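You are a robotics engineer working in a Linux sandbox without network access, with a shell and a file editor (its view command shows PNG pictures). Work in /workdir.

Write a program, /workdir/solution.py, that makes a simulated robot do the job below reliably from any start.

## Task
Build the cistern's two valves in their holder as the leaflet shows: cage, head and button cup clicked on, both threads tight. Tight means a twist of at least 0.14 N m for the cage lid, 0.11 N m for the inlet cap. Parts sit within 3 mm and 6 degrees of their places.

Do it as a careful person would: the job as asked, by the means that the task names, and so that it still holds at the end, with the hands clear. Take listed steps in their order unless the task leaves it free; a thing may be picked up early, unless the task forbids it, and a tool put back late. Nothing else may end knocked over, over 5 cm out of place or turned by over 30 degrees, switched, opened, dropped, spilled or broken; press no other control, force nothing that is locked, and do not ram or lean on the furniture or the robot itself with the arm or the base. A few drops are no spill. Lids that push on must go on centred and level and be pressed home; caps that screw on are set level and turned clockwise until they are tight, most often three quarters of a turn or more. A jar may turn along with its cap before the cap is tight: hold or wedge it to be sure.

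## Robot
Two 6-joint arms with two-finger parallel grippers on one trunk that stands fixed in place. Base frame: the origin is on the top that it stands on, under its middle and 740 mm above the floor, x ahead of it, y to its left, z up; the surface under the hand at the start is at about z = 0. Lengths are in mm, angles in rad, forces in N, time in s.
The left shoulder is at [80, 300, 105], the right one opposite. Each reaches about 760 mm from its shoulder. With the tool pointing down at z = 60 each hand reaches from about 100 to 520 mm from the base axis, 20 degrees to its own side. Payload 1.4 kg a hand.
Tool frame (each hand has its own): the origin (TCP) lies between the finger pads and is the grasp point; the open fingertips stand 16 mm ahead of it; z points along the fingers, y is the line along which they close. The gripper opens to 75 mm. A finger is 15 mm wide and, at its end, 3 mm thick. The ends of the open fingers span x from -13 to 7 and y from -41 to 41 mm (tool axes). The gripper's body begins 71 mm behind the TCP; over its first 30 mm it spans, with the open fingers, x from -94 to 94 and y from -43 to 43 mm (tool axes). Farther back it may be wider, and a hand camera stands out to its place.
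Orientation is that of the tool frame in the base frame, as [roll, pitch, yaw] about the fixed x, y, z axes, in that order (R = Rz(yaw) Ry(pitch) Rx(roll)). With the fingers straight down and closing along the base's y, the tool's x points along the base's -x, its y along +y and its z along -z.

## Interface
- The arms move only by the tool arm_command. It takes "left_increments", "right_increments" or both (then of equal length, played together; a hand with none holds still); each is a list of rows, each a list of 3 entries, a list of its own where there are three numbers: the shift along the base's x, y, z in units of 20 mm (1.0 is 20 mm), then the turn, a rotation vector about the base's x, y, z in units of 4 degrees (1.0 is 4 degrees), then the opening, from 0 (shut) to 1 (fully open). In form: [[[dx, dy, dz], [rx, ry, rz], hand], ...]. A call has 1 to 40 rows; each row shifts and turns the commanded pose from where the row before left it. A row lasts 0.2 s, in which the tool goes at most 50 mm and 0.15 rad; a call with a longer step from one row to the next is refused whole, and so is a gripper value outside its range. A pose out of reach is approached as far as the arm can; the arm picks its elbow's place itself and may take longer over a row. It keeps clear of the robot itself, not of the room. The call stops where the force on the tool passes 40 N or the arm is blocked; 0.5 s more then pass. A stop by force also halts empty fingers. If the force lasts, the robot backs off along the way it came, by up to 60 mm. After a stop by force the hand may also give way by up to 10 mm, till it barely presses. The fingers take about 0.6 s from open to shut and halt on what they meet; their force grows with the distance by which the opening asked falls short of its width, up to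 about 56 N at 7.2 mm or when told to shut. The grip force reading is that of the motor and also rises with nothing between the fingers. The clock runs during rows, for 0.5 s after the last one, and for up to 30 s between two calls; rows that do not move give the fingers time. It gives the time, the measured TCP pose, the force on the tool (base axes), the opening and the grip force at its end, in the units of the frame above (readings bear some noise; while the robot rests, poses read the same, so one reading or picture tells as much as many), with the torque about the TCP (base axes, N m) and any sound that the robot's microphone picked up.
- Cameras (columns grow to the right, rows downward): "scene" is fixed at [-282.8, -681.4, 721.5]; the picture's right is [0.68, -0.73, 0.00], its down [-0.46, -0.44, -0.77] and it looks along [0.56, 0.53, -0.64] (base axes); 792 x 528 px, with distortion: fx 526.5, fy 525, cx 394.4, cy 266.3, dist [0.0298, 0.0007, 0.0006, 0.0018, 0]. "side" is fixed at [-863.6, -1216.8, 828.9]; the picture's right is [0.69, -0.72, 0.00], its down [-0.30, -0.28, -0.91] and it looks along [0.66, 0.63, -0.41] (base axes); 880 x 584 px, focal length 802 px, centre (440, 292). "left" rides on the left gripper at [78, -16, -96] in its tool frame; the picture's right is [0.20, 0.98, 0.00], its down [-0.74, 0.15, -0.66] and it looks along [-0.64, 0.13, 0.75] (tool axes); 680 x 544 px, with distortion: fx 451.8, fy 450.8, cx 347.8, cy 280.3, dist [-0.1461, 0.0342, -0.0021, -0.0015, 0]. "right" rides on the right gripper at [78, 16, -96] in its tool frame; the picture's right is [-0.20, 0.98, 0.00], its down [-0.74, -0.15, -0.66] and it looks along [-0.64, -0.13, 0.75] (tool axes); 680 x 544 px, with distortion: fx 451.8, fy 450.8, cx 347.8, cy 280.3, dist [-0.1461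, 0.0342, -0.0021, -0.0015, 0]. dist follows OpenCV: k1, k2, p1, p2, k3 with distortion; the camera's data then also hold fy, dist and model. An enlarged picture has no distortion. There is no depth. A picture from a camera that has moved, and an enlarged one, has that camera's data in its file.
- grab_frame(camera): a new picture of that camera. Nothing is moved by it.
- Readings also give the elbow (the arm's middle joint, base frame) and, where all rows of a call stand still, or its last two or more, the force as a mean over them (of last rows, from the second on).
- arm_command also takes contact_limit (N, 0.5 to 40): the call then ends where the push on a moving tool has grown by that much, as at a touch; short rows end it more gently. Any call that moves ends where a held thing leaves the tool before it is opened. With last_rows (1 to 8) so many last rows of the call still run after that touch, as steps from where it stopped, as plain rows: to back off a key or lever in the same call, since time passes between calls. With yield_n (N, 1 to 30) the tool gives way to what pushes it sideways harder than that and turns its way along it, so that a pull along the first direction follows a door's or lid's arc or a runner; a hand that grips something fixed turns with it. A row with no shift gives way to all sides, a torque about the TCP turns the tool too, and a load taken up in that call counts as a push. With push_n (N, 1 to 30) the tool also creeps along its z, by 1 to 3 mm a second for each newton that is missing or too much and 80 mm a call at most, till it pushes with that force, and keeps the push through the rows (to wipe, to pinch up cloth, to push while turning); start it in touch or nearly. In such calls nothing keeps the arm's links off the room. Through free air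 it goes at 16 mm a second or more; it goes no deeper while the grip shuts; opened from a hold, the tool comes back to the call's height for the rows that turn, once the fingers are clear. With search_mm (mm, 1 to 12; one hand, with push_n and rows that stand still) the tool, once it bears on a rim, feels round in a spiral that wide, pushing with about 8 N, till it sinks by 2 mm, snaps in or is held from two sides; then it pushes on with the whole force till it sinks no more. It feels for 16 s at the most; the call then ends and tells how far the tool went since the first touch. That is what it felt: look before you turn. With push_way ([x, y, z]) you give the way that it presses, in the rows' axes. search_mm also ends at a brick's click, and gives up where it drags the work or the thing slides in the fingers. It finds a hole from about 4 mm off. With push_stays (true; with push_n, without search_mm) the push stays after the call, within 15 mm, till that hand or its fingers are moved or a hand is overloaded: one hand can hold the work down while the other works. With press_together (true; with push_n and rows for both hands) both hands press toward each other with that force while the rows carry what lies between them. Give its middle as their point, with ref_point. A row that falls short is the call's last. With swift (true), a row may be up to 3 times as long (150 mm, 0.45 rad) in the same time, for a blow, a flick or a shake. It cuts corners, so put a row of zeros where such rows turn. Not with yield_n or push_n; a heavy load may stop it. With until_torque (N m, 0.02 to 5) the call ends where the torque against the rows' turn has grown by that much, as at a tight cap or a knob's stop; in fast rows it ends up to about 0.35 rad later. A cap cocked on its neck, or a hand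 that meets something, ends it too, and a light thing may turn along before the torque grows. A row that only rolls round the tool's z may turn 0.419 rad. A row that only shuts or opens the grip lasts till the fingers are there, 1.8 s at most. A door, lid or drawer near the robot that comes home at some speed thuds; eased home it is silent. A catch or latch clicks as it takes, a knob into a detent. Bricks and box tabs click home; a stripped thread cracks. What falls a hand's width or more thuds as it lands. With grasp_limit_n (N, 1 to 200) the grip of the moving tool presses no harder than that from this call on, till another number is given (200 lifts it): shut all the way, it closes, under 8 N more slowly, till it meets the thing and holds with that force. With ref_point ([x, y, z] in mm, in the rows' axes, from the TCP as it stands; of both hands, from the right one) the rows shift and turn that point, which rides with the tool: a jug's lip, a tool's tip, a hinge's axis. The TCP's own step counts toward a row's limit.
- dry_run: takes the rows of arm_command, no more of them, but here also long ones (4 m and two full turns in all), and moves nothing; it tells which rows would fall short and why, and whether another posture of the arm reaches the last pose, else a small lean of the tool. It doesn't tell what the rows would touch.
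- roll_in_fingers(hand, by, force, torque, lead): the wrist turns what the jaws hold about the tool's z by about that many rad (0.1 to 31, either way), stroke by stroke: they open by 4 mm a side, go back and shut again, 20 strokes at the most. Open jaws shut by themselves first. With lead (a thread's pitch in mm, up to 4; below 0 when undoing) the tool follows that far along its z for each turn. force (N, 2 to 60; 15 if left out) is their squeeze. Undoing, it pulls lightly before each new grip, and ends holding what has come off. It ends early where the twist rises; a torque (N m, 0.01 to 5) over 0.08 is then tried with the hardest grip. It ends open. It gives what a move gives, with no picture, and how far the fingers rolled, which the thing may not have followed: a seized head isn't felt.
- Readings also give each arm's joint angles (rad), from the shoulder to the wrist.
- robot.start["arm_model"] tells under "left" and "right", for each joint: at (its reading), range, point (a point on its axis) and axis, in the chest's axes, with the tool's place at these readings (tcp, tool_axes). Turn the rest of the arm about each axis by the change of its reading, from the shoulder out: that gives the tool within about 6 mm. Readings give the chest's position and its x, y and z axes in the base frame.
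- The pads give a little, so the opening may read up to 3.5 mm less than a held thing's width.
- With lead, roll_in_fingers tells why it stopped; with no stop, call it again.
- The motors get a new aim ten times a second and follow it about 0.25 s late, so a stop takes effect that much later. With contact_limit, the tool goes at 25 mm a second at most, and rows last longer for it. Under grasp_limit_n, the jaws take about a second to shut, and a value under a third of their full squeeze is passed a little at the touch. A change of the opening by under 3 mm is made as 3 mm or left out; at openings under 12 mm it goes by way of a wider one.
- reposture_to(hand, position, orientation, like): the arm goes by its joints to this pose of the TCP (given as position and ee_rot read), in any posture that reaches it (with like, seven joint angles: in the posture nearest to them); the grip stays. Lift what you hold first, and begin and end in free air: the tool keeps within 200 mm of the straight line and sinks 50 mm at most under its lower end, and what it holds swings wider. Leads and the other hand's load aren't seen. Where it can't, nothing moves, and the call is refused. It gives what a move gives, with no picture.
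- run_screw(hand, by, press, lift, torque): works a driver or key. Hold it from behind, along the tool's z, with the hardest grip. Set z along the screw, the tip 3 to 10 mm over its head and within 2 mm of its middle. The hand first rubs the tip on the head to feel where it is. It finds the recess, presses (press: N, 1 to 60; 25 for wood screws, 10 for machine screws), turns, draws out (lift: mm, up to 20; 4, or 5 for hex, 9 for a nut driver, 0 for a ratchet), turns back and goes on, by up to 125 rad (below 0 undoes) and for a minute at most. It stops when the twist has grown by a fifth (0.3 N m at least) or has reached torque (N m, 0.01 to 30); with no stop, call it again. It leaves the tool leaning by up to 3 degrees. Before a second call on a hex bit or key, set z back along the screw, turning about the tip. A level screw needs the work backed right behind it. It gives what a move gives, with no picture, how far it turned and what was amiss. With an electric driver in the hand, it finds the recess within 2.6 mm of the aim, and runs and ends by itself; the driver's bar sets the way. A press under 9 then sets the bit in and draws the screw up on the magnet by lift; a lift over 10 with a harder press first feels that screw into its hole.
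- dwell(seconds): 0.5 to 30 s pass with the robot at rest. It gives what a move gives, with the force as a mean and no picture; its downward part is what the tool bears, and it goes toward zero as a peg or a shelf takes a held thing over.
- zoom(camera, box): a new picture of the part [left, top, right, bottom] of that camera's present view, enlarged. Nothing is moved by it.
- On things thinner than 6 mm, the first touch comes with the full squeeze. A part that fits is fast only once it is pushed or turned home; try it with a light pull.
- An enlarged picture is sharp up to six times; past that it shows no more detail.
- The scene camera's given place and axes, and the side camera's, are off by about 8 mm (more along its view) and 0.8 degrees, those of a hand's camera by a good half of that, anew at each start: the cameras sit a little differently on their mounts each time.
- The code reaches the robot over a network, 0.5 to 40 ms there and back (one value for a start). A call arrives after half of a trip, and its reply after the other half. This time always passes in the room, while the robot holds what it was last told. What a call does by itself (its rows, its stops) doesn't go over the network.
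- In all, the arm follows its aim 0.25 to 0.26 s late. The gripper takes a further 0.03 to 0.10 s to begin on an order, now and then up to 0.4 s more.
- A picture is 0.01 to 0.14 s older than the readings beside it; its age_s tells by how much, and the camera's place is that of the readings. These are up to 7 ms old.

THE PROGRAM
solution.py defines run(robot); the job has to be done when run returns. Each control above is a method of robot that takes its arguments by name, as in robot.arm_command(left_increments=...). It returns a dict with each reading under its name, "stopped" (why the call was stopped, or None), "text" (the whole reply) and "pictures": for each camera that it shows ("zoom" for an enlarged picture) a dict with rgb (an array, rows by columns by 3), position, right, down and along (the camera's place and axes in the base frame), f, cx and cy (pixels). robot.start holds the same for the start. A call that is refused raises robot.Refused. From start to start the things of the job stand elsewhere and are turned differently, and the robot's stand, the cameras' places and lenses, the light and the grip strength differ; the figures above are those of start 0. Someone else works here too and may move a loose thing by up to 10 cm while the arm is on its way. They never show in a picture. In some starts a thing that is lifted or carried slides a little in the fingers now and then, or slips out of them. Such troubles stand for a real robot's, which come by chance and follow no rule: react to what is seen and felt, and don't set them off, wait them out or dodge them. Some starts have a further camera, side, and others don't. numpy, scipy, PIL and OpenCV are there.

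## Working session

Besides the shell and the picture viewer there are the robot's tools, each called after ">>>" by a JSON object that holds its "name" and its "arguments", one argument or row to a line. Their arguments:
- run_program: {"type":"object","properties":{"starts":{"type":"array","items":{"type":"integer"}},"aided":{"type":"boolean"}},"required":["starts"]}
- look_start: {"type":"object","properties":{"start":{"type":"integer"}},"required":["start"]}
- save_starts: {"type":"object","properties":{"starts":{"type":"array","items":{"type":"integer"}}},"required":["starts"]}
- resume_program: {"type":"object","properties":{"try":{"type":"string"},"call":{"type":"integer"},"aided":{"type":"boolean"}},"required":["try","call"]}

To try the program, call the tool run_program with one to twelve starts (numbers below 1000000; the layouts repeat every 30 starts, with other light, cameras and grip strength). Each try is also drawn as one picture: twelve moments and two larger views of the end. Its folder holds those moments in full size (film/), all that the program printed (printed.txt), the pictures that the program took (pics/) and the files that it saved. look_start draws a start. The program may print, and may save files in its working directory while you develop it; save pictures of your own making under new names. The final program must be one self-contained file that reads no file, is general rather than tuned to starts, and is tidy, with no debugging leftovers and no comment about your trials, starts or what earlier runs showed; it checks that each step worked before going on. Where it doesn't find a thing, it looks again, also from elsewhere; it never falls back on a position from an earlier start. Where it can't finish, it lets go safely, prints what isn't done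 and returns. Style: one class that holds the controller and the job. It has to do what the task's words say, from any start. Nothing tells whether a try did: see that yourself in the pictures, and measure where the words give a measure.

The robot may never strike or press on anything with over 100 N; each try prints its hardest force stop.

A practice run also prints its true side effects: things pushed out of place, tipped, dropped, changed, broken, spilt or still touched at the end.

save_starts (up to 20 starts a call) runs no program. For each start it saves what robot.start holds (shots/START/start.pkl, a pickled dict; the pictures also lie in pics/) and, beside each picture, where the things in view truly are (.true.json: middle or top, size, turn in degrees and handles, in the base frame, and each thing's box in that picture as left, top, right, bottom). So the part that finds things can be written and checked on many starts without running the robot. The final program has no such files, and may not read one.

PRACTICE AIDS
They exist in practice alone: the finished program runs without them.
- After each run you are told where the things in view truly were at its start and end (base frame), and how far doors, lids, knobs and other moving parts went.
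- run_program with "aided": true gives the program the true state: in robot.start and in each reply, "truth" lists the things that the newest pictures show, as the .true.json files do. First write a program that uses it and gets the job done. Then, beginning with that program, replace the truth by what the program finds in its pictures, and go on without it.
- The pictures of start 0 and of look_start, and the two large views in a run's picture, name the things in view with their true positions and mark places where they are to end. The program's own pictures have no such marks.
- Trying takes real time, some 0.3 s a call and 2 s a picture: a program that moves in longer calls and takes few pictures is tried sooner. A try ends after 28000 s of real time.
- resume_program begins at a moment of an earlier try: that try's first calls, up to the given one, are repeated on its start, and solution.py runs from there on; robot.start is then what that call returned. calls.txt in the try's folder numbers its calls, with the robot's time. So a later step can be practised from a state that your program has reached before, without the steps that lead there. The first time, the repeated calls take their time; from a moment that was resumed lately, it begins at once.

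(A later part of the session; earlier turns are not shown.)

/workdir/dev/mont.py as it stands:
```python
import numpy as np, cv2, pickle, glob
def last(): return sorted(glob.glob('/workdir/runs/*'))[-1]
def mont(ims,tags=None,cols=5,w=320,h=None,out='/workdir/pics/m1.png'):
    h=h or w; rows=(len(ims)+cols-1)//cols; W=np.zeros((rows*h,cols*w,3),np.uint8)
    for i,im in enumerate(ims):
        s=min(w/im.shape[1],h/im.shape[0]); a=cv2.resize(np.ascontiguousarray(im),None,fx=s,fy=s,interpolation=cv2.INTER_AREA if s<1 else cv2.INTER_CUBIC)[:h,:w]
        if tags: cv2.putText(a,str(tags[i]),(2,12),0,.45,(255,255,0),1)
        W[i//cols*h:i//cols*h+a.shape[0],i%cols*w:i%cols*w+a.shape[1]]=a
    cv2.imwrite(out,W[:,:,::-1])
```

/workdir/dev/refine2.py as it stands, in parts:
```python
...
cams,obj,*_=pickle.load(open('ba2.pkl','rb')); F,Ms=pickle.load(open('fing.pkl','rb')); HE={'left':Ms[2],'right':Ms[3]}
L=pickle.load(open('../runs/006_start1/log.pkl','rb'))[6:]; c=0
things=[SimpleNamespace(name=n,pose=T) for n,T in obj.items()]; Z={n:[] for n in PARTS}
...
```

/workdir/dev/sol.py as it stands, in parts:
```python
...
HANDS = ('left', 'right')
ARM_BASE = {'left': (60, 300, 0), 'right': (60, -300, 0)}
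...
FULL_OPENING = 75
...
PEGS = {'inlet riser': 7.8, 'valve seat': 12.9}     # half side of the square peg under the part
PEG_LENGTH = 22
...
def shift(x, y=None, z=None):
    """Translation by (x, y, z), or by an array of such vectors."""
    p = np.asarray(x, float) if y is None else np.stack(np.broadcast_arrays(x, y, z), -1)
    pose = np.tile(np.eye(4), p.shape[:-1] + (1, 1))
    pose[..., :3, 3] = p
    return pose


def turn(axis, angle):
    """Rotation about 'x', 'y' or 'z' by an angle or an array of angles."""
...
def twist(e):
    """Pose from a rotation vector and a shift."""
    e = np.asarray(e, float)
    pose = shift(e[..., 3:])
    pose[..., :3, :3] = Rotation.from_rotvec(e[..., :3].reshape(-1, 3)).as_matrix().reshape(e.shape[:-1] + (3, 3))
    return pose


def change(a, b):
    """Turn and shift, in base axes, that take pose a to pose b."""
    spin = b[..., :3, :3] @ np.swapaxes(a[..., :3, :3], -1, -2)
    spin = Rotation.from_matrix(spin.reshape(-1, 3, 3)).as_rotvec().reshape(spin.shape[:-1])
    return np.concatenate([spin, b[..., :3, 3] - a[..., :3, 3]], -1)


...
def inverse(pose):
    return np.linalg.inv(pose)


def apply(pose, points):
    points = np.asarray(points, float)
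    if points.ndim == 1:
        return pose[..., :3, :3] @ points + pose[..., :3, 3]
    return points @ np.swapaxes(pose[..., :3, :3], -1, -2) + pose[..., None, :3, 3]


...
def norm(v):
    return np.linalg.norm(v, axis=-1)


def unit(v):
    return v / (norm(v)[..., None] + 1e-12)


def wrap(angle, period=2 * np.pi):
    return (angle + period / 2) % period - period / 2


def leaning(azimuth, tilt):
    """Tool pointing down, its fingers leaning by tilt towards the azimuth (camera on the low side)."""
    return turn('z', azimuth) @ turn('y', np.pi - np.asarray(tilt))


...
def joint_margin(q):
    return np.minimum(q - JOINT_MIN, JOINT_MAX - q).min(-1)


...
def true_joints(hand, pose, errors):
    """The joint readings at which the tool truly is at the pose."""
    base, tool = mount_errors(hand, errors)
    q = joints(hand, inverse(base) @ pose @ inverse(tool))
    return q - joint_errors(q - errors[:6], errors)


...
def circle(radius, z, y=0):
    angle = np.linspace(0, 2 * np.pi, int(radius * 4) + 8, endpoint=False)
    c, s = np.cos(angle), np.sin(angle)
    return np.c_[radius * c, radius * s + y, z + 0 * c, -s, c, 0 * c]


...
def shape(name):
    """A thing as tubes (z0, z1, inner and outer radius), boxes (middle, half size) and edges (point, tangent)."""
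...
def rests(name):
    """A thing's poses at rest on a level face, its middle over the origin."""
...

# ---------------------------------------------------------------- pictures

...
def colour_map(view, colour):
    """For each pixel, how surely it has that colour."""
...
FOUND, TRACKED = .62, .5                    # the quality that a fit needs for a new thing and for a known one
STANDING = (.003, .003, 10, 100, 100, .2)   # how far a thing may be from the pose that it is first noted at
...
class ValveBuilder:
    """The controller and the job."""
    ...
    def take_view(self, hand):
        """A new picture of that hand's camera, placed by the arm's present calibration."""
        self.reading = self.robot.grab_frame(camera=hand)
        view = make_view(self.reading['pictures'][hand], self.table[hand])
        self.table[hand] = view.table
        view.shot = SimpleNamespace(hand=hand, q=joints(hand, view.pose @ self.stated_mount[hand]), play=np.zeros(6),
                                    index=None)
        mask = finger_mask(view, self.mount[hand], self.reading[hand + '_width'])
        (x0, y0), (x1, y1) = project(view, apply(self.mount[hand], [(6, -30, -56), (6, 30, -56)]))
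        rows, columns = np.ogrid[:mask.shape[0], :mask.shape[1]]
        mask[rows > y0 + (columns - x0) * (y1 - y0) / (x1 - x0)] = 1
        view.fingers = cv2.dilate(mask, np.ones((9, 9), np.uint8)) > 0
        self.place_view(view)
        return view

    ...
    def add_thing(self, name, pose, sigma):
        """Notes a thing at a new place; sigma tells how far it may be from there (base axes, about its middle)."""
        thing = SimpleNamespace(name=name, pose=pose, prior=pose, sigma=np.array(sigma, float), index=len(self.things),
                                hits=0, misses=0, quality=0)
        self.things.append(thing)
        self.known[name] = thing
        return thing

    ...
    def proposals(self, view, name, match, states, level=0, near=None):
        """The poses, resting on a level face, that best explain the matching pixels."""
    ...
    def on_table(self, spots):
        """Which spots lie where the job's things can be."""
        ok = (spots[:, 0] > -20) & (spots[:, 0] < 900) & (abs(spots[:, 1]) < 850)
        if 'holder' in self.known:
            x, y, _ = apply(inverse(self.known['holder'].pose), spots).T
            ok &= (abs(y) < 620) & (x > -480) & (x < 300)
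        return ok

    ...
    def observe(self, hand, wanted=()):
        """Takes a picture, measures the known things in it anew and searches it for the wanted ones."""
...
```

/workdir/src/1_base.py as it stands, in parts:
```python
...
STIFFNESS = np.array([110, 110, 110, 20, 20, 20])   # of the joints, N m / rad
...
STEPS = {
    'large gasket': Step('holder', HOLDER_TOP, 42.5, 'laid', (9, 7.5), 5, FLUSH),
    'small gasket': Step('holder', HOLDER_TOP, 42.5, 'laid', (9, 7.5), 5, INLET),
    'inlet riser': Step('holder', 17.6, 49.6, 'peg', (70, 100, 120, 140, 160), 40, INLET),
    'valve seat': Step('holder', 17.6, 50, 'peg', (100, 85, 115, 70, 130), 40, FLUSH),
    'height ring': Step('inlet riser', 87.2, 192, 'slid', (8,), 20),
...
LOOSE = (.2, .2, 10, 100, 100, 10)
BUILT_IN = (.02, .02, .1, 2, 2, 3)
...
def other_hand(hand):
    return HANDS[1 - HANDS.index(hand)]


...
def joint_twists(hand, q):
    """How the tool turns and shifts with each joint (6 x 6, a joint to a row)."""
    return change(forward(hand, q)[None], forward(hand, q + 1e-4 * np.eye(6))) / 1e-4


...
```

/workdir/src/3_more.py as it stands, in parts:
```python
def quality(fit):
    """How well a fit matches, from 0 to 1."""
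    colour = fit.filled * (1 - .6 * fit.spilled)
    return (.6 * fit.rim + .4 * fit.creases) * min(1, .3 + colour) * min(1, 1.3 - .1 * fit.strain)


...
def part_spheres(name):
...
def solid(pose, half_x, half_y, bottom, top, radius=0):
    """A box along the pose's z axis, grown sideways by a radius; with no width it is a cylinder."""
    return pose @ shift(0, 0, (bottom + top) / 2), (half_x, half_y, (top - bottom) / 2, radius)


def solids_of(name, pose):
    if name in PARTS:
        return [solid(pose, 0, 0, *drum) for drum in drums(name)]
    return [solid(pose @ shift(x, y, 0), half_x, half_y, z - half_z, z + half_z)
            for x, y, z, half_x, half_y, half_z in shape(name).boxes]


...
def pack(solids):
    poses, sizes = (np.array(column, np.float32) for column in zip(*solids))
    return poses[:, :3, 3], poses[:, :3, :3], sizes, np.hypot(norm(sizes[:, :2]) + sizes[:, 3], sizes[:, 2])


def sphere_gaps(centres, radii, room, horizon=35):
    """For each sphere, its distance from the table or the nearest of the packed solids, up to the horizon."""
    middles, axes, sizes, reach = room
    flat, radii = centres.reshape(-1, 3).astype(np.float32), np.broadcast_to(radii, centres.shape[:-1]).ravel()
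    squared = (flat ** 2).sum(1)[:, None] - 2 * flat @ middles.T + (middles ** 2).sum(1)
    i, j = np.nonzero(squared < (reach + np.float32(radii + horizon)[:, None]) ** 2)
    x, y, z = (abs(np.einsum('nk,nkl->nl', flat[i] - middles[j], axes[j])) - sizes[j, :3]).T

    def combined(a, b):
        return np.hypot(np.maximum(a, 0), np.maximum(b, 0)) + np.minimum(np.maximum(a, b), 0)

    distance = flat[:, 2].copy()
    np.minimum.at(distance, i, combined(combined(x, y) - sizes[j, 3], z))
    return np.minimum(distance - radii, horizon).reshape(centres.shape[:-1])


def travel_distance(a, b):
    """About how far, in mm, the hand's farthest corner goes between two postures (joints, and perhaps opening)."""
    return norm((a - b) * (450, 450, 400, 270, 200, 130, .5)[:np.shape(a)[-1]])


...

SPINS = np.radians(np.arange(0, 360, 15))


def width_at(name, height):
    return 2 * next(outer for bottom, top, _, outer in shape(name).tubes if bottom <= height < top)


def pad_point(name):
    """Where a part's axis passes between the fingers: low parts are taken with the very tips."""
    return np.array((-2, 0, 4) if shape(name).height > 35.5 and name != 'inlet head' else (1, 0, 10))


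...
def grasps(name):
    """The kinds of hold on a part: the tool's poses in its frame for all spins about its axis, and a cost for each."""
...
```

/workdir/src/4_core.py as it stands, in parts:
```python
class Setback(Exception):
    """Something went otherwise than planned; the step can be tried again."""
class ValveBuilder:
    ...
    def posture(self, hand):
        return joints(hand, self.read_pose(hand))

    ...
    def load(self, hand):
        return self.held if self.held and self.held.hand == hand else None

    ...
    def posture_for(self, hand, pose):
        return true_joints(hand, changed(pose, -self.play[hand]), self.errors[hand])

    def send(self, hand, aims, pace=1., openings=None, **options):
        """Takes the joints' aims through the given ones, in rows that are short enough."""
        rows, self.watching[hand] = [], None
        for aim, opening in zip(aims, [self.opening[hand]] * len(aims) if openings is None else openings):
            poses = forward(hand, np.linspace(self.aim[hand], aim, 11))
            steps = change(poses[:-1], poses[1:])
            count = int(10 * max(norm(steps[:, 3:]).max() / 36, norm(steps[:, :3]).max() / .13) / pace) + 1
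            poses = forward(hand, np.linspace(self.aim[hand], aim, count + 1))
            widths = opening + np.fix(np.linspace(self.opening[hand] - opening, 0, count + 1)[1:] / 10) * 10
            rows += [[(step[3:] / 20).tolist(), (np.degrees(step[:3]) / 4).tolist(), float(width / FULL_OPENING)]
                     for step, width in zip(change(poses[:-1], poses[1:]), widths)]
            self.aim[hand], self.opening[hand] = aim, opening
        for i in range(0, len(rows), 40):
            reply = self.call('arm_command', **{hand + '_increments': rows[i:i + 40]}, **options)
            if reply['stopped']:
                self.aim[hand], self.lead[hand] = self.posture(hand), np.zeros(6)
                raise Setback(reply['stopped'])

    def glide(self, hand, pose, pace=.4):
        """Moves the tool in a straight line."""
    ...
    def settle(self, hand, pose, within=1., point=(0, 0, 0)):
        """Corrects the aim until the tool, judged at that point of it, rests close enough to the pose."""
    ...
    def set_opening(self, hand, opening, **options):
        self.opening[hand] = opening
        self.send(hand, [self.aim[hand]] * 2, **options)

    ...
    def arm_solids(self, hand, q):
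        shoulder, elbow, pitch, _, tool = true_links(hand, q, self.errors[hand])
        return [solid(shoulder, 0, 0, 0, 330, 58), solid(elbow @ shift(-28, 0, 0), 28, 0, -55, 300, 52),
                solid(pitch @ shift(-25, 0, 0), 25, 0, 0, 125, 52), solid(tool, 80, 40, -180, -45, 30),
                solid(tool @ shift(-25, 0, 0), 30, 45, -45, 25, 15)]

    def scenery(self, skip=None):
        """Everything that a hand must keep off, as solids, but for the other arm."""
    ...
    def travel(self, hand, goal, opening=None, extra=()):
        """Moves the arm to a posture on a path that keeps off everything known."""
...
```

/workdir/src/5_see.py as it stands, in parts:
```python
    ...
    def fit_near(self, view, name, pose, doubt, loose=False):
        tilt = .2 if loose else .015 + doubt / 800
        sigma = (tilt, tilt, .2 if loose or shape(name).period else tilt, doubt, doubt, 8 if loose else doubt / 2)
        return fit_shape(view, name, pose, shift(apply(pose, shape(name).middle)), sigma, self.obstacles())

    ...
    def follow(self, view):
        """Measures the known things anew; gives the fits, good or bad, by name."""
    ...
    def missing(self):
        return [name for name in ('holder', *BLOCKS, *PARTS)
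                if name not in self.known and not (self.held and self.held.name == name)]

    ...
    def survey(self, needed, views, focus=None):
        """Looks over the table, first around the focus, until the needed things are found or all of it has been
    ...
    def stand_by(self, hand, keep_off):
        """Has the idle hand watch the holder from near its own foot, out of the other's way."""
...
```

```bash
cd /workdir/src; cat > 6_plan.py <<'E'
    # ------------------------------------------------------------ choosing holds

    def place_of(self, name):
        """Where the part belongs, by what it goes on."""
        step = STEPS[name]
        return self.known[step.on].pose @ shift(0, step.y, step.seat)

    def strain(self, hand, tools, opening, room, wanted=True):
        """How awkward each of the wanted tool poses is: infinite where it is out of reach or touches something."""
        q = true_joints(hand, tools, self.errors[hand])
        margin = joint_margin(q)
        cost, ok = np.full(margin.shape, np.inf), (margin > .06) & wanted
        if ok.any():
            gap = self.gap(hand, q[ok], np.broadcast_to(opening, ok.shape)[ok], room, weighted=True)
            cost[ok] = np.where(gap > .6, 4 * np.exp(-abs(gap) / 1.2) + 4 * np.exp(-margin[ok] / .15), np.inf)
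        return cost

    def taking(self, hand, name, pose):
        """The cost of each hold on the part at that pose, and the opening to come with."""
        kinds, room = grasps(name), pack(self.scenery(name) + solids_of(name, pose))
        tools = pose @ kinds.tools
        wide, narrow = (np.minimum(kinds.width + extra, FULL_OPENING) for extra in (24, 13))
        level = abs(tools[..., 2, 1]) < .55
        first = self.strain(hand, tools, wide, room, level)
        second = self.strain(hand, tools, narrow, room, level & (first > 1.2)) + .8
        return np.minimum(first, second) + 4 * tools[..., 2, 1] ** 2, np.where(first < second, wide, narrow)

    def placing(self, hand, name, rest, tools, width):
        """The cost of each hold for setting the part on its place or down at a rest, and how far above that the
        fingers must let go of it."""
        step, place = STEPS[name], self.place_of(name) if rest is None else rest
        rise, joint = (step.entry - step.seat, step.joint) if rest is None else (10, 'laid')
        room, tools = pack(self.scenery(name) + solids_of(name, place)), place @ tools
        above = self.strain(hand, shift(0, 0, rise + ABOVE) @ tools, width, room, abs(tools[..., 2, 1]) < .55)
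        cost, drops = np.full(above.shape, np.inf), np.zeros(above.shape)
        for drop in {'laid': (0, 2.5), 'slid': (0, 3, *range(10, int(rise) - 25, 10))}.get(joint, (0,)):
            extra = .4 * (drop > 0) + drop / 40
            this = self.strain(hand, shift(0, 0, drop) @ tools, np.minimum(width + RELEASE, FULL_OPENING), room,
                               np.isfinite(above) & (cost > extra + .5)) + extra
            drops[this < cost], cost = drop, np.minimum(cost, this)
        if joint == 'thread':
            cost += 2 - clockwise_room(np.isfinite(cost)) / 4
        return cost + above + 4 * tools[..., 2, 1] ** 2, drops

    def way_out(self, hand, tool, opening, room):
        """The cost of the best straight way between a tool pose and a clear one nearby, and that pose."""
        back, up = -tool[:3, 2], np.array([0, 0, 1])
        ways = unit(np.array([back, back + up, up, back * (1, 1, .2)]))
        tools = shift(ways[:, None] * np.array([[5], [11], [19], [29], [41], [55]])) @ tool
        cost = self.strain(hand, tools, opening, room).max(1) + (0, .1, .3, .3)
        gap = self.gap(hand, true_joints(hand, tools[:, -1], self.errors[hand]), np.full(4, opening), room)
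        cost += np.maximum(14 - gap, 0) / 5
        return cost.min(), tools[cost.argmin(), -1]

    def free_rests(self, name):
        """Poses at clear spots of the table where the part can be put down to be taken anew."""
        thing, spots = self.known[name], np.mgrid[130:560:20, -520:521:20, 60:61].reshape(3, -1).T.astype(float)
        spots = spots[self.on_table(spots)]
        room = pack([solid(pose @ shift(0, 0, 0), *size[:2], -size[2], size[2], size[3]) for pose, size in self.scenery(name)])
        upright = name != 'inlet riser'
        states = ['upright'] * upright + ['lying'] * int(thing.pose[2, 2] < .7 and 'lying' in rests(name))
        found = []
        for state in states:
            poses = shift(spots * (1, 1, 0))[:, None] @ turn('z', SPINS[::3] if state == 'lying' else [0]) @ rests(name)[state]
            poses = poses.reshape(-1, 4, 4)
            balls = part_spheres(name)[::3]
            middles = apply(poses, balls[:, :3])
            middles[..., 2] = np.maximum(middles[..., 2], 12)
            gap = sphere_gaps(middles, balls[:, 3], room, 70, table=False).min(1)
            cost = np.where(gap > 22, (70 - gap) / 15, np.inf) + norm(poses[:, :2, 3] - (330, 0)) / 150
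            for _ in range(8 if state == 'upright' else 14):
                if np.isfinite(cost.min()):
                    found.append(poses[cost.argmin()])
                    cost += 2 * np.exp(-(norm(poses[:, :3, 3] - found[-1][:3, 3]) / 110) ** 2) + 2 * (
                        state == 'lying') * (poses[:, :3, 2] @ found[-1][:3, 2] > .9)
        return found

    def plan(self, name, boldness):
        """The hand and hold to take a part with, and the rest to take it to if no hold serves both where it is and
        where it belongs. Boldness mixes chance into the choice."""
        kinds, pose = grasps(name), self.known[name].pose
        first, openings = map(np.array, zip(*(self.taking(hand, name, pose) for hand in HANDS)))
        first += kinds.cost[:, None] + self.rng.uniform(0, boldness, first.shape)
        last = np.array([self.placing(hand, name, None, kinds.tools, kinds.width)[0] for hand in HANDS])
        turns = np.min([np.roll(last, k, -1) for k in range(0, len(SPINS), 6 if name in PEGS else 1)], 0)
        costs, stops = [first + turns], [None]
        if costs[0].min() > 5:
            stops += self.free_rests(name)
            there = [np.array([self.taking(hand, name, rest)[0].min(1) for hand in HANDS]) for rest in stops[1:]]
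            onward = [(cost + kinds.cost + last.min(2)).min() for cost in there]
            for cost, direct in zip(there, onward):
                further = min((cost + kinds.cost + other).min() + beyond for other, beyond in zip(there, onward))
                costs.append(first + cost[..., None] + min(direct, further + 4) + 2.5)
        costs, best = np.array(costs), None
        room, lifted = pack(self.scenery()), pack(self.scenery(name))
        for index in np.argsort(costs, axis=None)[:120]:
            stop, side, kind, spin = index = np.unravel_index(index, costs.shape)
            if not np.isfinite(costs[index]) or best and costs[index] > best.cost - .3:
                break
            hand, hold, opening = HANDS[side], kinds.tools[kind, spin], openings[side, kind, spin]
            cost, standoff = self.way_out(hand, pose @ hold, opening, room)
            cost += self.strain(hand, shift(0, 0, [12, 25, LIFT]) @ pose @ hold, kinds.width[kind, 0], lifted).max()
            if costs[index] + cost / 2 < (best.cost if best else np.inf):
                best = SimpleNamespace(cost=costs[index] + cost / 2, hand=hand, hold=hold, opening=opening,
                                       width=kinds.width[kind, 0], standoff=standoff, rest=stops[stop])
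        if not best:
            raise Setback('no hand can take it')
        return best

    def plan_release(self, rest):
        """The held part's pose when it is let go, with its best spin, and the tool's way out from there."""
        held, name = self.held, self.held.name
        place = self.place_of(name) if rest is None else rest
        spins = SPINS[::6] if name in PEGS and rest is None else SPINS
        if rest is not None and rest[2, 2] < .7:
            spins = spins + np.arctan2(held.grip[1, 0], held.grip[1, 1])
        tools = turn('z', spins) @ inverse(held.grip)
        costs, drops = self.placing(held.hand, name, rest, tools, np.array(held.width))
        costs += travel_distance(true_joints(held.hand, place @ tools, self.errors[held.hand]), self.posture(held.hand)) / 1500
        room, opening, best = pack(self.scenery() + solids_of(name, place)), min(held.width + RELEASE, FULL_OPENING), None
        for i in np.argsort(costs)[:min(6, np.isfinite(costs).sum())]:
            cost, _ = self.way_out(held.hand, shift(0, 0, drops[i]) @ place @ tools[i], opening, room)
            if costs[i] + cost / 2 < (best[0] if best else np.inf):
                best = costs[i] + cost / 2, place @ turn('z', spins[i]), drops[i]
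        if not best:
            raise Setback('it cannot be set down with this hold')
        return best[1:]

E
cat > 7_act.py <<'E'
    # ------------------------------------------------------------ handling

    def make_way(self, hand, tools):
        """Has the other hand stand by, clear of this one at those poses."""
        postures = true_joints(hand, np.array(tools), self.errors[hand])
        self.stand_by(other_hand(hand), [s for q in postures for s in self.arm_solids(hand, q)])

    def pick(self, name, plan):
        hand, thing = plan.hand, self.known[name]
        planned = thing.pose
        place = (self.place_of(name) @ shift(0, 0, STEPS[name].entry - STEPS[name].seat) if plan.rest is None
                 else plan.rest)
        outward = np.arctan2(*(place[:2, 3] - ARM_BASE[hand][:2])[::-1])
        self.make_way(hand, [plan.standoff, planned @ plan.hold, shift(place[:3, 3] + (0, 0, 40)) @ leaning(outward, .7)])
        self.travel(hand, true_joints(hand, plan.standoff, self.errors[hand]), plan.opening)
        for within in (2.5, 1.):
            fit = self.observe(hand).fits.get(name)
            if self.known.get(name) is not thing or norm(change(planned, thing.pose)[3:]) > 12:
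                raise Setback('it is no longer where it was')
            if within > 2 and fit and quality(fit) < TRACKED:
                self.forget(name)
                raise Setback('it does not look as expected')
            self.glide(hand, thing.pose @ plan.hold)
            self.settle(hand, thing.pose @ plan.hold, within)
        self.set_opening(hand, 0, grasp_limit_n=STEPS[name].force)
        if not -5 < self.width(hand) - plan.width < 3:
            self.let_go(hand, plan.opening)
            self.forget(name)
            raise Setback('the fingers missed it')
        grip = inverse(self.tool(hand)) @ self.known.pop(name).pose
        middle = apply(grip, (0, 0, apply(inverse(grip), pad_point(name))[2]))
        level = twist([*np.cross(grip[:3, 2], unit(grip[:3, 2] * (1, 0, 1))), 0, 0, 0])
        self.held = SimpleNamespace(name=name, hand=hand, width=plan.width,
                                    grip=shift(middle * (1, 0, 1)) @ level @ shift(-middle) @ grip)
        self.glide(hand, shift(0, 0, LIFT) @ self.tool(hand))
        self.measure_held()

    def let_go(self, hand, opening):
        """Opens the fingers and draws the hand back."""
        self.set_opening(hand, opening)
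        self.held = None
        cost, clear = self.way_out(hand, self.tool(hand), opening, self.room(hand))
        self.glide(hand, clear)

    def height_on(self, place):
        """How high the held part is above a place."""
        return apply(inverse(place) @ self.tool(self.held.hand) @ self.held.grip, (0, 0, 0))[2]

    def carry_to(self, pose, within=None, pace=.4):
        """Moves the held part in a straight line, and settles it there if a tolerance is given."""
        hand, tool = self.held.hand, pose @ inverse(self.held.grip)
        self.glide(hand, tool, pace)
        if within:
            self.settle(hand, tool, within, self.held.grip[:3, 3])

    def put_down(self, rest):
        name, hand = self.held.name, self.held.hand
        place, drop = self.plan_release(rest)
        self.travel(hand, true_joints(hand, shift(0, 0, 10 + ABOVE) @ place @ inverse(self.held.grip), self.errors[hand]))
        self.measure_held()
        self.carry_to(shift(0, 0, 6 + drop) @ place, 1.5)
        self.carry_to(shift(0, 0, drop - 4) @ place, pace=.15)
        self.known[name] = self.add_thing(name, place, STANDING if place[2, 2] > .99 else LOOSE)
        self.let_go(hand, min(self.held.width + RELEASE + 6, FULL_OPENING))
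        self.observe(hand)

    def line_up(self, spin, height, within):
        """Brings the held part over its place until the pictures show it there; gives the place."""
        name = self.held.name
        for _ in range(4):
            self.carry_to(self.place_of(name) @ spin @ shift(0, 0, height), within * .8)
            part = self.measure_held(apply(self.place_of(name), (0, 0, height + 5))).pose
            off = change(np.eye(4), inverse(self.place_of(name) @ spin) @ part)
            if norm(off[3:5]) < within and norm(off[:3 if name in PEGS else 2]) < .025:
                break
        return self.place_of(name) @ spin

    def push(self, hand, tool, force, point, rows=2):
        """Bends the soft joints so that they press that point of the tool along the force."""
        goal = self.posture_for(hand, tool)
        moment = np.cross(tool[:3, :3] @ point, force) / 1000
        bend = joint_twists(hand, goal) @ np.r_[moment, np.array(force) / 1000] / STIFFNESS
        self.send(hand, [goal + self.lead[hand] + bend] * rows, .2)

    def insert(self):
        name, hand, step = self.held.name, self.held.hand, STEPS[self.held.name]
        rise = step.entry - step.seat
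        place, drop = self.plan_release(None)
        spin = inverse(self.place_of(name)) @ place
        self.make_way(hand, [shift(0, 0, z) @ place @ inverse(self.held.grip) for z in (drop, rise + ABOVE)])
        self.travel(hand, true_joints(hand, shift(0, 0, rise + ABOVE) @ place @ inverse(self.held.grip), self.errors[hand]))
        self.measure_held(apply(place, (0, 0, rise + 10)))
        for attempt in range(5):
            place = self.line_up(spin, rise + 3, .8)
            if step.joint == 'peg':
                place = self.line_up(spin, PEG_LENGTH + 3, .6)
            entry = PEG_LENGTH if step.joint == 'peg' else rise
            goal = max(entry - 10, drop)
            self.carry_to(place @ shift(0, 0, goal - 3), pace=.12)
            self.trace('entry', self.height_on(place), goal)
            if self.height_on(place) < max(entry - 4, goal + 2):
                break
        else:
            raise Setback('it does not go on')
        if goal > drop:
            self.carry_to(place @ shift(0, 0, drop - 4 * (drop == 0)), pace=.25)
        self.trace('down', self.height_on(place), drop)
        if step.joint in ('click', 'peg'):
            for force in (5, 10, 15, 20, 25):
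                here = place @ shift(0, 0, self.height_on(place)) @ inverse(self.held.grip)
                self.push(hand, here, -force * place[:3, 2], self.held.grip[:3, 3])
                self.trace('press', force, self.height_on(place))
                if 'click' in self.reading['text']:
                    break
            self.push(hand, self.tool(hand), np.zeros(3), np.zeros(3))
        if step.joint != 'laid':
            self.measure_held(apply(place, (0, 0, self.height_on(place) + 15)))
            self.trace('seen', self.height_on(place))
        self.known[name] = self.add_thing(name, self.place_of(name) @ spin, BUILT_IN)
        self.built.append(name)
        self.let_go(hand, min(self.held.width + RELEASE, FULL_OPENING))
        self.check(name, hand)

    def check(self, name, hand):
        self.observe(hand)
        other = other_hand(hand)
        side = self.take_view(other, apply(self.known[name].pose, shape(name).middle))
        side.fits = self.follow(side)
        self.trace('check', change(np.eye(4), inverse(self.place_of(name)) @ self.known[name].pose))

    # ------------------------------------------------------------ the job

    def leave_start(self):
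        for hand in HANDS:
            self.observe(hand)
            x, y, z = self.tool(hand)[:3, 3]
            self.glide(hand, shift(x - 10, y, z + 35) @ leaning(0, .15), 1)
            self.glide(hand, shift(x - 40, y, z + 125) @ leaning(0, .6), 1)

    def build_in(self, name):
        for attempt in range(8):
            try:
                if name not in self.known:
                    self.survey([name], 30)
                plan = self.plan(name, .01 + attempt * .3)
                self.trace('plan', name, plan)
                self.pick(name, plan)
                if plan.rest is None:
                    return self.insert()
                self.put_down(plan.rest)
            except Setback as setback:
                self.trace('SETBACK', name, setback)
                if self.held:
                    raise
        raise Setback(name)
E
cd /workdir/src; python - <<'E'
s=open('3_more.py').read()
s=s.replace("def sphere_gaps(centres, radii, room, horizon=35):","def sphere_gaps(centres, radii, room, horizon=35, table=True):")
s=s.replace("    distance = flat[:, 2].copy()\n","    distance = flat[:, 2] + (0 if table else 1000)\n")
s=s.replace('''def width_at(''','''def clockwise_room(free):
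    """For each spin, how many steps of SPINS it can be turned clockwise through free ones (8 at most)."""
    return np.cumprod([np.roll(free, k, -1) for k in range(1, 9)], 0).sum(0)


def width_at(''')
s=s.replace("SPINS = np.radians(np.arange(0, 360, 15))\n","""SPINS = np.radians(np.arange(0, 360, 15))
LIFT, ABOVE = 45, 25        # a part is lifted this far, and carried to this far above where it meets its place
RELEASE = 11                # the fingers open by this much to let go
""")
open('3_more.py','w').write(s)
s=open('6_plan.py').read()
s=s.replace("        room = pack([solid(pose @ shift(0, 0, 0), *size[:2], -size[2], size[2], size[3]) for pose, size in self.scenery(name)])\n","        room = pack(self.scenery(name))\n")
open('6_plan.py','w').write(s)
E
cd /workdir/dev; cat > harness.py <<'E'
import pickle, time, os, sys, traceback
np.set_printoptions(precision=2, suppress=True, linewidth=220)
def fmt(x):
    if isinstance(x,SimpleNamespace) and hasattr(x,'hold'):
        return 'cost %.1f %s h%.0f t%.0f open %.0f rest %s'%(x.cost,x.hand,(x.hold@shift(1,0,10))[2,3],np.degrees(np.arctan2(-x.hold[2,0],-x.hold[2,2])),x.opening,None if x.rest is None else (x.rest[:2,3].round(),x.rest[:3,2].round(1)))
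    if isinstance(x,(float,np.floating)): return '%.2f'%x
    if isinstance(x,np.ndarray) and x.shape==(6,): return 'deg%s mm%s'%(np.degrees(x[:3]).round(1),x[3:].round(1))
    return str(x)
class Dev(ValveBuilder):
    def __init__(s,robot,state=None):
        s.n=0; s.log=[]; s.f=open('out.txt','w'); os.makedirs('v',exist_ok=True); s.t0=time.process_time(); s.pending=[]
        if state:
            s.__dict__.update(pickle.load(open(state,'rb'))); s.robot=SimpleNamespace(start={**robot.start,'pictures':s.pics0},**{k:getattr(robot,k) for k in('arm_command','grab_frame','zoom','dwell','dry_run')})
        else: super().__init__(robot); s.pics0={h:robot.start['pictures'][h] for h in HANDS}
    def checkpoint(s,tag):
        s.flush(); pickle.dump({k:v for k,v in s.__dict__.items() if k not in('robot','f','log','t0','pending','reading')}|{'reading':{k:v for k,v in s.reading.items() if k!='pictures'}},open('ck_%s.pkl'%tag.replace(' ','_'),'wb')); s.trace('CHECKPOINT',tag)
        pickle.dump(s.log,open('log.pkl','wb'))
    def trace(s,*a): print('%d t%.0f c%.0f'%(s.n,s.reading['t'],time.process_time()-s.t0),*map(fmt,a),file=s.f,flush=True)
    def call(s,control,**k):
        if control=='arm_command': s.flush()
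        r=super().call(control,**k); s.n+=1
        s.log.append(dict(n=s.n,control=control,args=k,aim={h:s.aim[h].copy() for h in HANDS},lead={h:s.lead[h].copy() for h in HANDS},where=[f.name for f in traceback.extract_stack()[-6:-1]],r={a:b for a,b in r.items() if a not in('pictures','truth')}))
        extra=[l for l in r['text'].split('\n') if not l.startswith(('t:','left_','right_','chest','right joints','left joints'))]
        if control=='arm_command' and extra: s.trace('TEXT',' | '.join(extra)[:300])
        return r
    def take_view(s,hand,around=None):
        v=super().take_view(hand,around); v.n=s.n; v.tag=hand[0]+('z' if around is not None else ''); s.pending.append(v); return v
    def flush(s):
        for v in s.pending:
            im=np.uint8(np.clip(v.image,0,255)); txt=[]
            for n,f in getattr(v,'fits',{}).items():
                if not f: continue
                q=quality(f); col=(255,0,255) if q>=TRACKED else (255,255,0)
                for x,y in f.uv[::2]: cv2.circle(im,(int(x*16),int(y*16)),10,col,-1,cv2.LINE_AA,4)
                cv2.putText(im,'%s %.2f'%(n.split()[-1],q),tuple(np.int32(f.uv.mean(0))),0,.6,col,2); txt.append('%s %.2f'%(n,q))
            cv2.imwrite('v/%04d%s.jpg'%(v.n,v.tag),im[:,:,::-1],[1,85])
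        s.pending=[]
    def measure_held(s,watch=None):
        g=s.held.grip; t=super().measure_held(watch); n=s.held.name
        qs=['%s %.2f'%(v.tag,quality(v.fits[n]) if v.fits.get(n) else -1) for v in s.pending[-2:]]
        s.trace('  held',qs,'dgrip',change(g,s.held.grip),'off',change(np.eye(4),inverse(s.place_of(n))@t.pose@turn('z',-wrap(np.arctan2(*(inverse(s.place_of(n))@t.pose)[[1,0],0]),100) )) if watch is not None else '','w',s.width(s.held.hand))
        return t
    def forget(s,name): s.trace('forget',name); super().forget(name)
    def report(s):
        s.trace('known','; '.join('%s %d %.2f %s'%(n.split()[-1],t.hits,t.quality,apply(t.pose,shape(n).middle).round().astype(int)) for n,t in s.known.items()),'MISSING',s.missing(),'leaflet',s.leaflet and (s.leaflet.place[:2,3],np.degrees(s.leaflet.place[1,0]).round()))
def guarded(b,f):
    try: f()
    except Exception: b.trace(traceback.format_exc()); print(traceback.format_exc()[-300:])
    b.flush(); pickle.dump(b.log,open('log.pkl','wb'))
E
cat > build.py <<'E'
import glob,sys
src=''.join(open(f).read() for f in sorted(glob.glob('/workdir/src/[0-9]*.py')))
open('/workdir/dev/sol.py','w').write(src)
if len(sys.argv)>1: src+='\n\n'+open('/workdir/dev/harness.py').read()+'\n'+open(sys.argv[1]).read()
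open('/workdir/solution.py','w').write(src)
E
cat > e_survey.py <<'E'
def run(robot):
    b=Dev(robot)
    def job():
        b.leave_start(); b.survey(b.missing(),40); b.report(); b.checkpoint('survey')
    guarded(b,job)
E
python build.py e_survey.py; export OMP_NUM_THREADS=1; python -c "import sol"
```

```text
(no output)
```

>>> {"name": "run_program", "arguments": {
  "starts": [0]
}}

```text
start 0: the program ran to its end; ended at 135 s after 87 calls; force stops 0; side effects: none; picture: runs/010_start0/film.png
truly, at the start (base frame, mm): large gasket middle [198.0, -135.0, 6.0], turned -62.0 degrees; valve seat middle [247.0, 14.0, 77.0], turned 14.0 degrees; flush seal middle [334.0, 36.0, 8.0], turned -93.0 degrees; lift tube middle [415.0, 126.0, 43.0], turned 67.0 degrees; flush float middle [440.0, 231.0, 18.0], turned -125.0 degrees; full flush ring middle [247.0, 126.0, 11.0], turned -36.0 degrees; half flush stud middle [319.0, 87.0, 16.0], turned 14.0 degrees; inlet riser middle [446.0, -315.0, 16.0], turned 94.0 degrees; inlet float middle [281.0, -268.0, 24.0], turned -86.0 degrees; inlet diaphragm middle [326.0, -367.0, 14.0], turned 156.0 degrees; valve cage middle [550.0, 87.0, 60.0], turned -113.0 degrees; cage lid middle [147.0, 3.0, 14.0], turned -155.0 degrees; button cup middle [182.0, 286.0, 14.0], turned 56.0 degrees; inlet head middle [468.0, -180.0, 19.0], turned 122.0 degrees; inlet cap middle [181.0, -568.0, 15.0], turned 107.0 degrees; riser holder middle [420.0, -385.0, 13.0], turned -90.0 degrees
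truly, at the end (base frame, mm): large gasket middle [198.0, -135.0, 6.0], turned -62.0 degrees; valve seat middle [247.0, 14.0, 77.0], turned 14.0 degrees; flush seal middle [334.0, 36.0, 8.0], turned -93.0 degrees; lift tube middle [415.0, 126.0, 43.0], turned 67.0 degrees; flush float middle [440.0, 231.0, 18.0], turned -125.0 degrees; full flush ring middle [247.0, 126.0, 11.0], turned -36.0 degrees; half flush stud middle [319.0, 87.0, 16.0], turned 14.0 degrees; small gasket middle [467.0, -45.0, 5.0], turned 133.0 degrees; inlet riser middle [446.0, -315.0, 16.0], turned 94.0 degrees; height ring middle [278.0, -131.0, 7.0], turned 122.0 degrees; inlet float middle [281.0, -268.0, 24.0], turned -86.0 degrees; inlet diaphragm middle [326.0, -367.0, 14.0], turned 156.0 degrees; valve cage middle [550.0, 87.0, 60.0], turned -113.0 degrees; cage lid middle [147.0, 3.0, 14.0], turned -155.0 degrees; button cup middle [182.0, 286.0, 14.0], turned 56.0 degrees; inlet head middle [468.0, -180.0, 19.0], turned 122.0 degrees
```

```bash
cd /workdir/runs/010_start0; cat out.txt | cut -c1-1200; cat > /workdir/dev/mv.py <<'E'
import sys; from mont import *
run=sys.argv[1]; run=glob.glob(f'/workdir/runs/{run}*')[0] if '/' not in run else run
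a,b=(int(sys.argv[2]),int(sys.argv[3])) if len(sys.argv)>3 else (0,9999)
fs=[f for f in sorted(glob.glob(run+'/v/*.jpg')) if a<=int(f.split('/')[-1][:4])<=b]
if len(sys.argv)>4: fs=[f for f in fs if f.endswith(tuple(x+'.jpg' for x in sys.argv[4].split(',')))]
n=len(fs); cols=2 if n<=4 else 3 if n<=9 else 4 if n<=16 else 6 if n<=36 else 8; w=min(680,1640//cols)
mont([cv2.imread(f)[:480,:,::-1] for f in fs],[f.split('/')[-1][:-4] for f in fs],cols,w,w*480//680); print(n)
E
cd /workdir/dev; python mv.py 010_start0
```

```text
87 t135 c15 known float 8 0.96 [440 221  18]; block 21 0.99 [ 404 -396   13]; riser 24 0.92 [ 433 -327   16]; head 26 0.85 [ 458 -191   19]; block 19 0.99 [416  35  13]; cage 8 0.83 [547  74  60]; tube 12 0.83 [413 117  43]; seal 15 0.93 [329  29   8]; stud 10 0.77 [315  80  15]; diaphragm 14 0.81 [ 311 -376   13]; holder 28 1.00 [ 380 -182   20]; float 21 0.95 [ 268 -275   24]; ring 16 0.90 [ 269 -137    7]; lid 6 0.87 [142   1  14]; ring 8 0.76 [245 121  11]; cup 3 0.66 [184 282  13]; seat 9 0.80 [242   9  77]; gasket 2 0.73 [ 188 -140    5]; gasket 15 0.70 [460 -56   5] MISSING ['inlet cap'] leaflet (array([177.33, -60.  ]), np.float64(-10.0))
87 t135 c15 CHECKPOINT survey
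42
```

View /workdir/pics/m1.png

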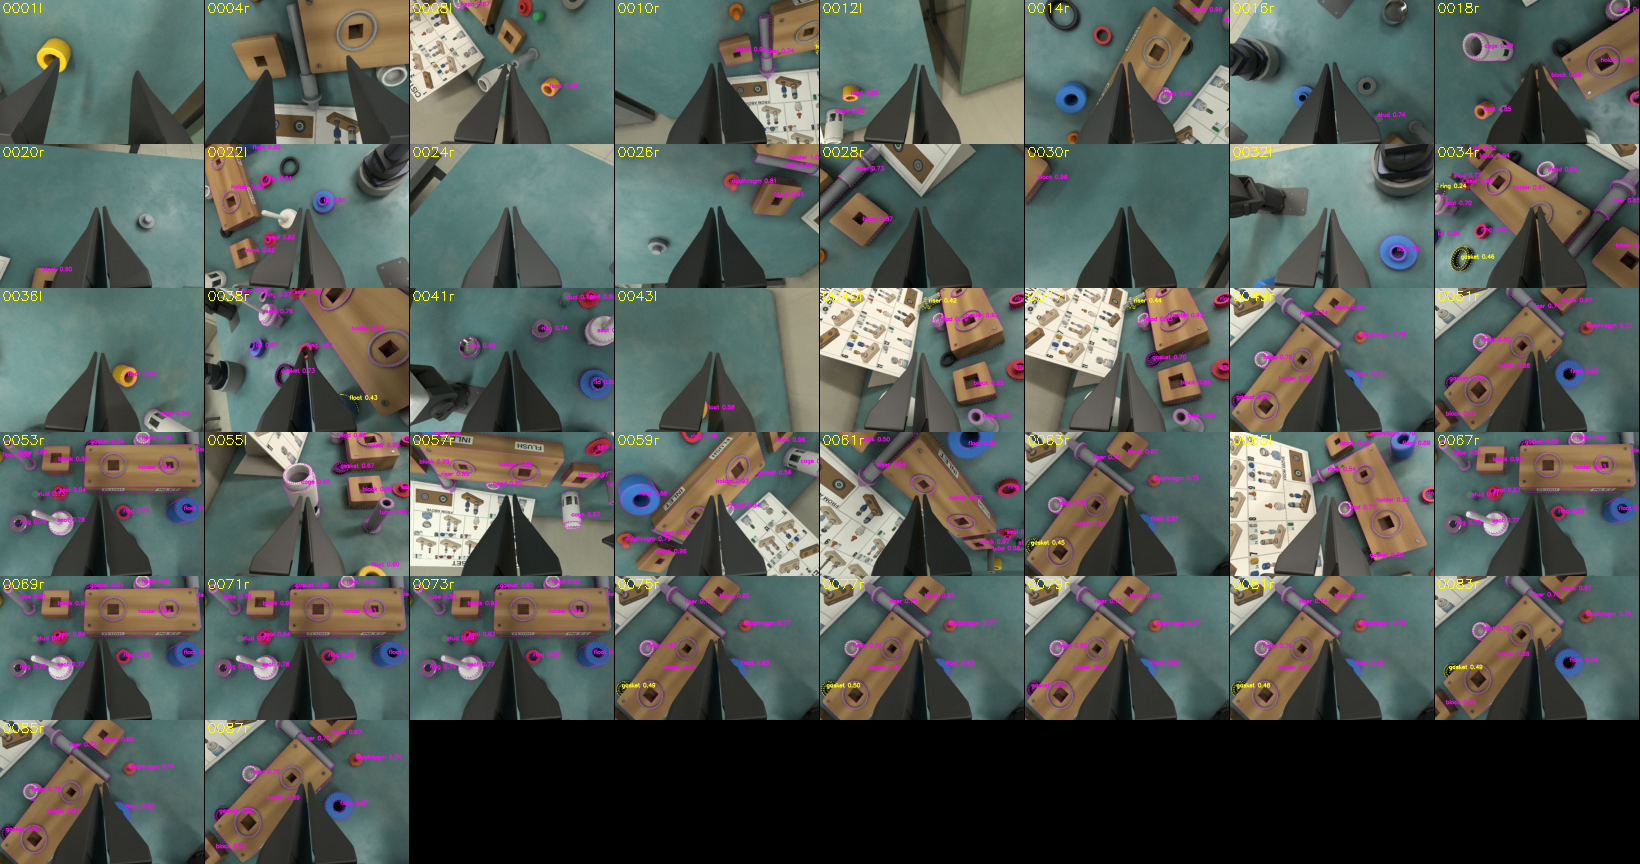

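```bash
cd /workdir/dev; export OMP_NUM_THREADS=1; ls ../runs/010_start0/pics | head -12; cat > replay.py <<'E'
import json, glob, pickle, re, time, sys, os
from sol import *
import sol
from mont import mont
np.set_printoptions(precision=2,suppress=True,linewidth=200)
def pic(f):
    p=json.load(open(f[:-3]+'json')); p['rgb']=cv2.imread(f)[:,:,::-1].copy(); return p
def rundir(run): return glob.glob(f'/workdir/runs/{run}*')[0]
class Replay:
    def __init__(s,run):
        s.dir=rundir(run); s.log=pickle.load(open(s.dir+'/log.pkl','rb'))
        s.start={**s.log[0]['r'],'pictures':{h:pic(f'{s.dir}/pics/000_{h}.png') for h in HANDS}}
        s.shots=[l for l in s.log if l['control'] in('grab_frame','zoom')]; s.byn={l['n']:l for l in s.log}
    def reply(s,l):
        k='zoom' if l['control']=='zoom' else l['args']['camera']
        return {**l['r'],'pictures':{k:pic(glob.glob(f"{s.dir}/pics/{l['n']:03d}_{k}.png")[0])}}
    def grab_frame(s,camera,box=None): return s.reply(s.cur)
    zoom=grab_frame
def show(v,name,f,size=300,scale=None):
    c=f.uv.mean(0); half=max(np.ptp(f.uv,axis=0).max()*.62,25); k=size/2/half
    M=np.float32([[k,0,size/2-k*c[0]],[0,k,size/2-k*c[1]]]); im=np.uint8(np.clip(cv2.warpAffine(v.image,M,(size,size),flags=cv2.INTER_CUBIC),0,255))
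    for x,y in (f.uv-c)*k+size/2: cv2.circle(im,(int(x*16),int(y*16)),12,(255,0,255),-1,cv2.LINE_AA,4)
    cv2.putText(im,'%s q%.2f r%.2f c%.2f'%(name.split()[-1],quality(f),f.rim,f.creases),(2,size-22),0,.45,(255,255,0)); cv2.putText(im,'f%.2f s%.2f fr%.2f sh%.2f st%.1f'%(f.filled,f.spilled,f.free,f.share,f.strain),(2,size-6),0,.45,(255,255,0))
    return im
def load(run,tag):
    b=ValveBuilder.__new__(ValveBuilder); b.__dict__.update(pickle.load(open(rundir(run)+f'/ck_{tag}.pkl','rb'))); b.robot=Replay(run); return b
def view_of(b,n):
    l=b.robot.cur=b.robot.byn[n]; h=l['args']['camera']; b.reading.update(l['r']); b.watching[h]=None; b.play={k:np.zeros(6) for k in HANDS}
    if l['control']=='zoom': b.zoom_box=lambda *a:None
    return b.take_view(h,None if l['control']=='grab_frame' else 0)
E
cat > t10.py <<'E'
from replay import *
b=load('010_start0','survey'); ims=[]
for n in (20,26):
    v=view_of(b,n); name='inlet cap'; b.follow(v)
    m=np.where(v.fingers,np.nan,colour_map(v,'grey'))
    for p in b.proposals(v,name,m,'upright',0):
        f=b.fit_near(v,name,p,6); ims.append(show(v,name,f,400))
    ims.append(np.uint8(np.nan_to_num(m)*255)[...,None].repeat(3,2))
for n in (14,34,38,45,47):
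    v=view_of(b,n); fits=b.follow(v)
    for k in('large gasket','small gasket'):
        if k in fits: ims.append(show(v,k,fits[k],400))
mont(ims,None,4,400)
E
python t10.py
```

```text
000_left.json
000_left.png
000_right.json
000_right.png
000_scene.json
000_scene.png
000_side.json
000_side.png
001_left.json
001_left.png
004_right.json
004_right.pngTraceback (most recent call last):
  File "/workdir/dev/t10.py", line 4, in <module>
    v=view_of(b,n); name='inlet cap'; b.follow(v)
  File "/workdir/dev/replay.py", line 30, in view_of
    return b.take_view(h,None if l['control']=='grab_frame' else 0)
           ~~~~~~~~~~~^^^^^^^^^^^^^^^^^^^^^^^^^^^^^^^^^^^^^^^^^^^^^
  File "/workdir/dev/sol.py", line 977, in take_view
    picture = self.call('grab_frame', camera=hand)['pictures'][hand]
              ~~~~~~~~~^^^^^^^^^^^^^^^^^^^^^^^^^^^
  File "/workdir/dev/sol.py", line 843, in call
    reply = getattr(self.robot, control)(**arguments)
  File "/workdir/dev/replay.py", line 17, in grab_frame
    def grab_frame(s,camera,box=None): return s.reply(s.cur)
                                              ~~~~~~~^^^^^^^
  File "/workdir/dev/replay.py", line 16, in reply
    return {**l['r'],'pictures':{k:pic(glob.glob(f"{s.dir}/pics/{l['n']:03d}_{k}.png")[0])}}
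                                       ~~~~~~~~~~~~~~~~~~~~~~~~~~~~~~~~~~~~~~~~~~~~~~~^^^
IndexError: list index out of range
```

View /workdir/pics/m1.png

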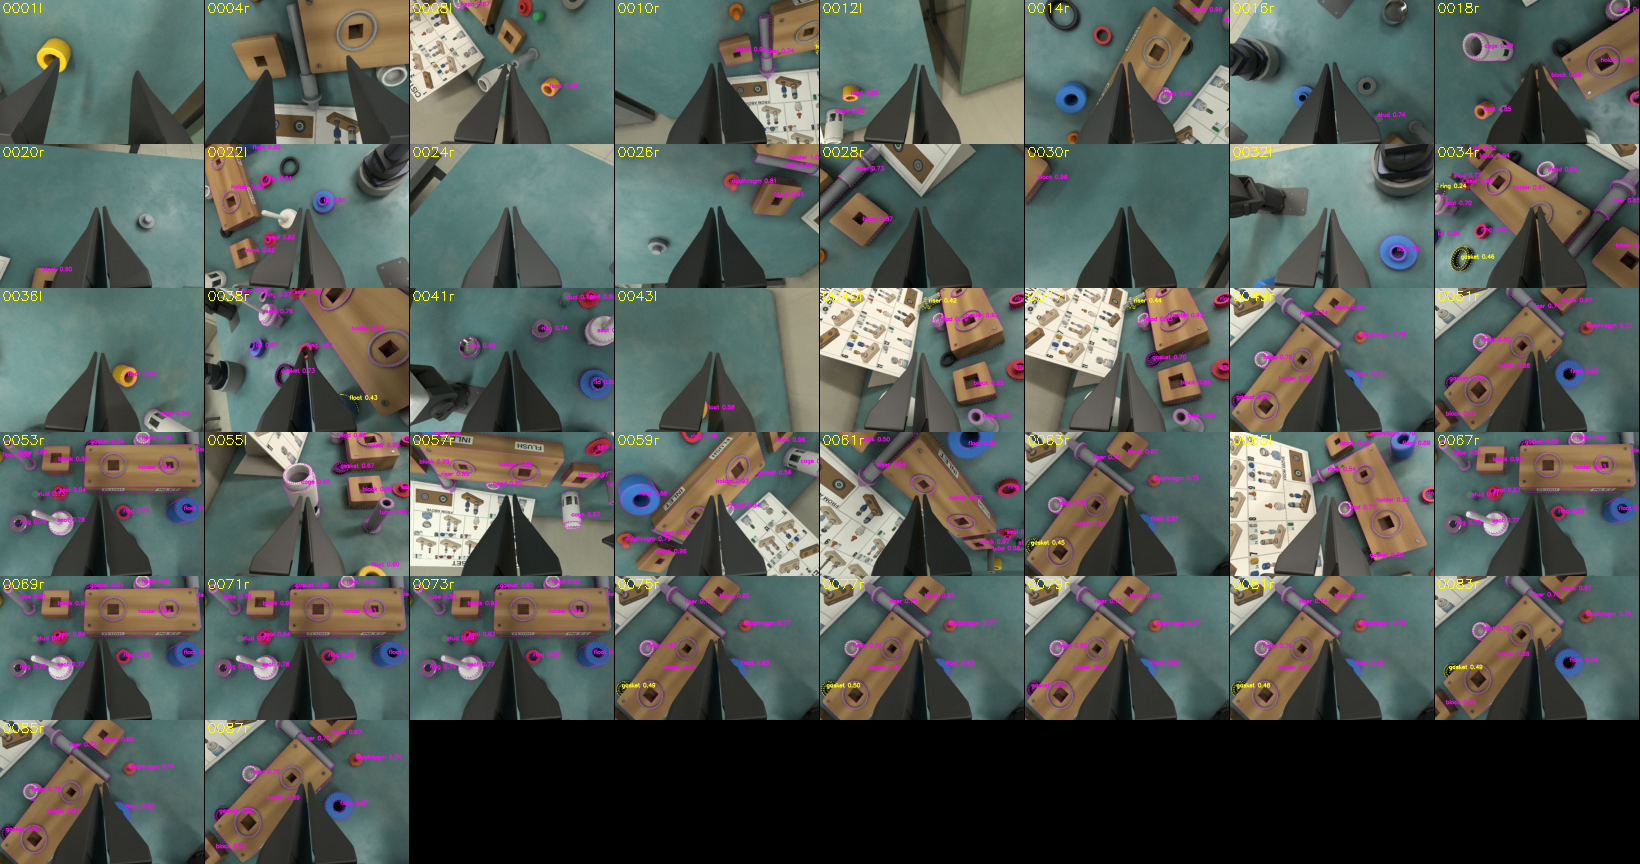

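```bash
cd /workdir/runs/010_start0; ls pics | grep png | tr '\n' ' '; head -12 calls.txt; du -sh .; df -h /workdir | tail -1
```

```text
000_left.png 000_right.png 000_scene.png 000_side.png 001_left.png 004_right.png 009_left.png 012_right.png 014_left.png 017_right.png 019_right.png 022_right.png 024_right.png 027_left.png 029_right.png 032_right.png 034_right.png 037_right.png 039_left.png 042_right.png 045_left.png 047_right.png 051_right.png 053_left.png 056_left.png 058_left.png 061_right.png 063_right.png 065_right.png 068_left.png 071_right.png 073_right.png 076_right.png 078_right.png 081_left.png 083_right.png 085_right.png 087_right.png 090_right.png 092_right.png 094_right.png 096_right.png 098_right.png 101_right.png 103_right.png 105_right.png 1 0.5 s grab_frame
2 1.8 s arm_command
3 3.1 s arm_command
4 3.1 s grab_frame
5 6.0 s arm_command
6 7.3 s arm_command
7 9.6 s arm_command
8 9.6 s grab_frame
9 12.2 s arm_command
10 12.2 s grab_frame
11 15.8 s arm_command
12 15.8 s grab_frame
35M	.
/dev/vda        252G  2.4G   79G   3% /
```

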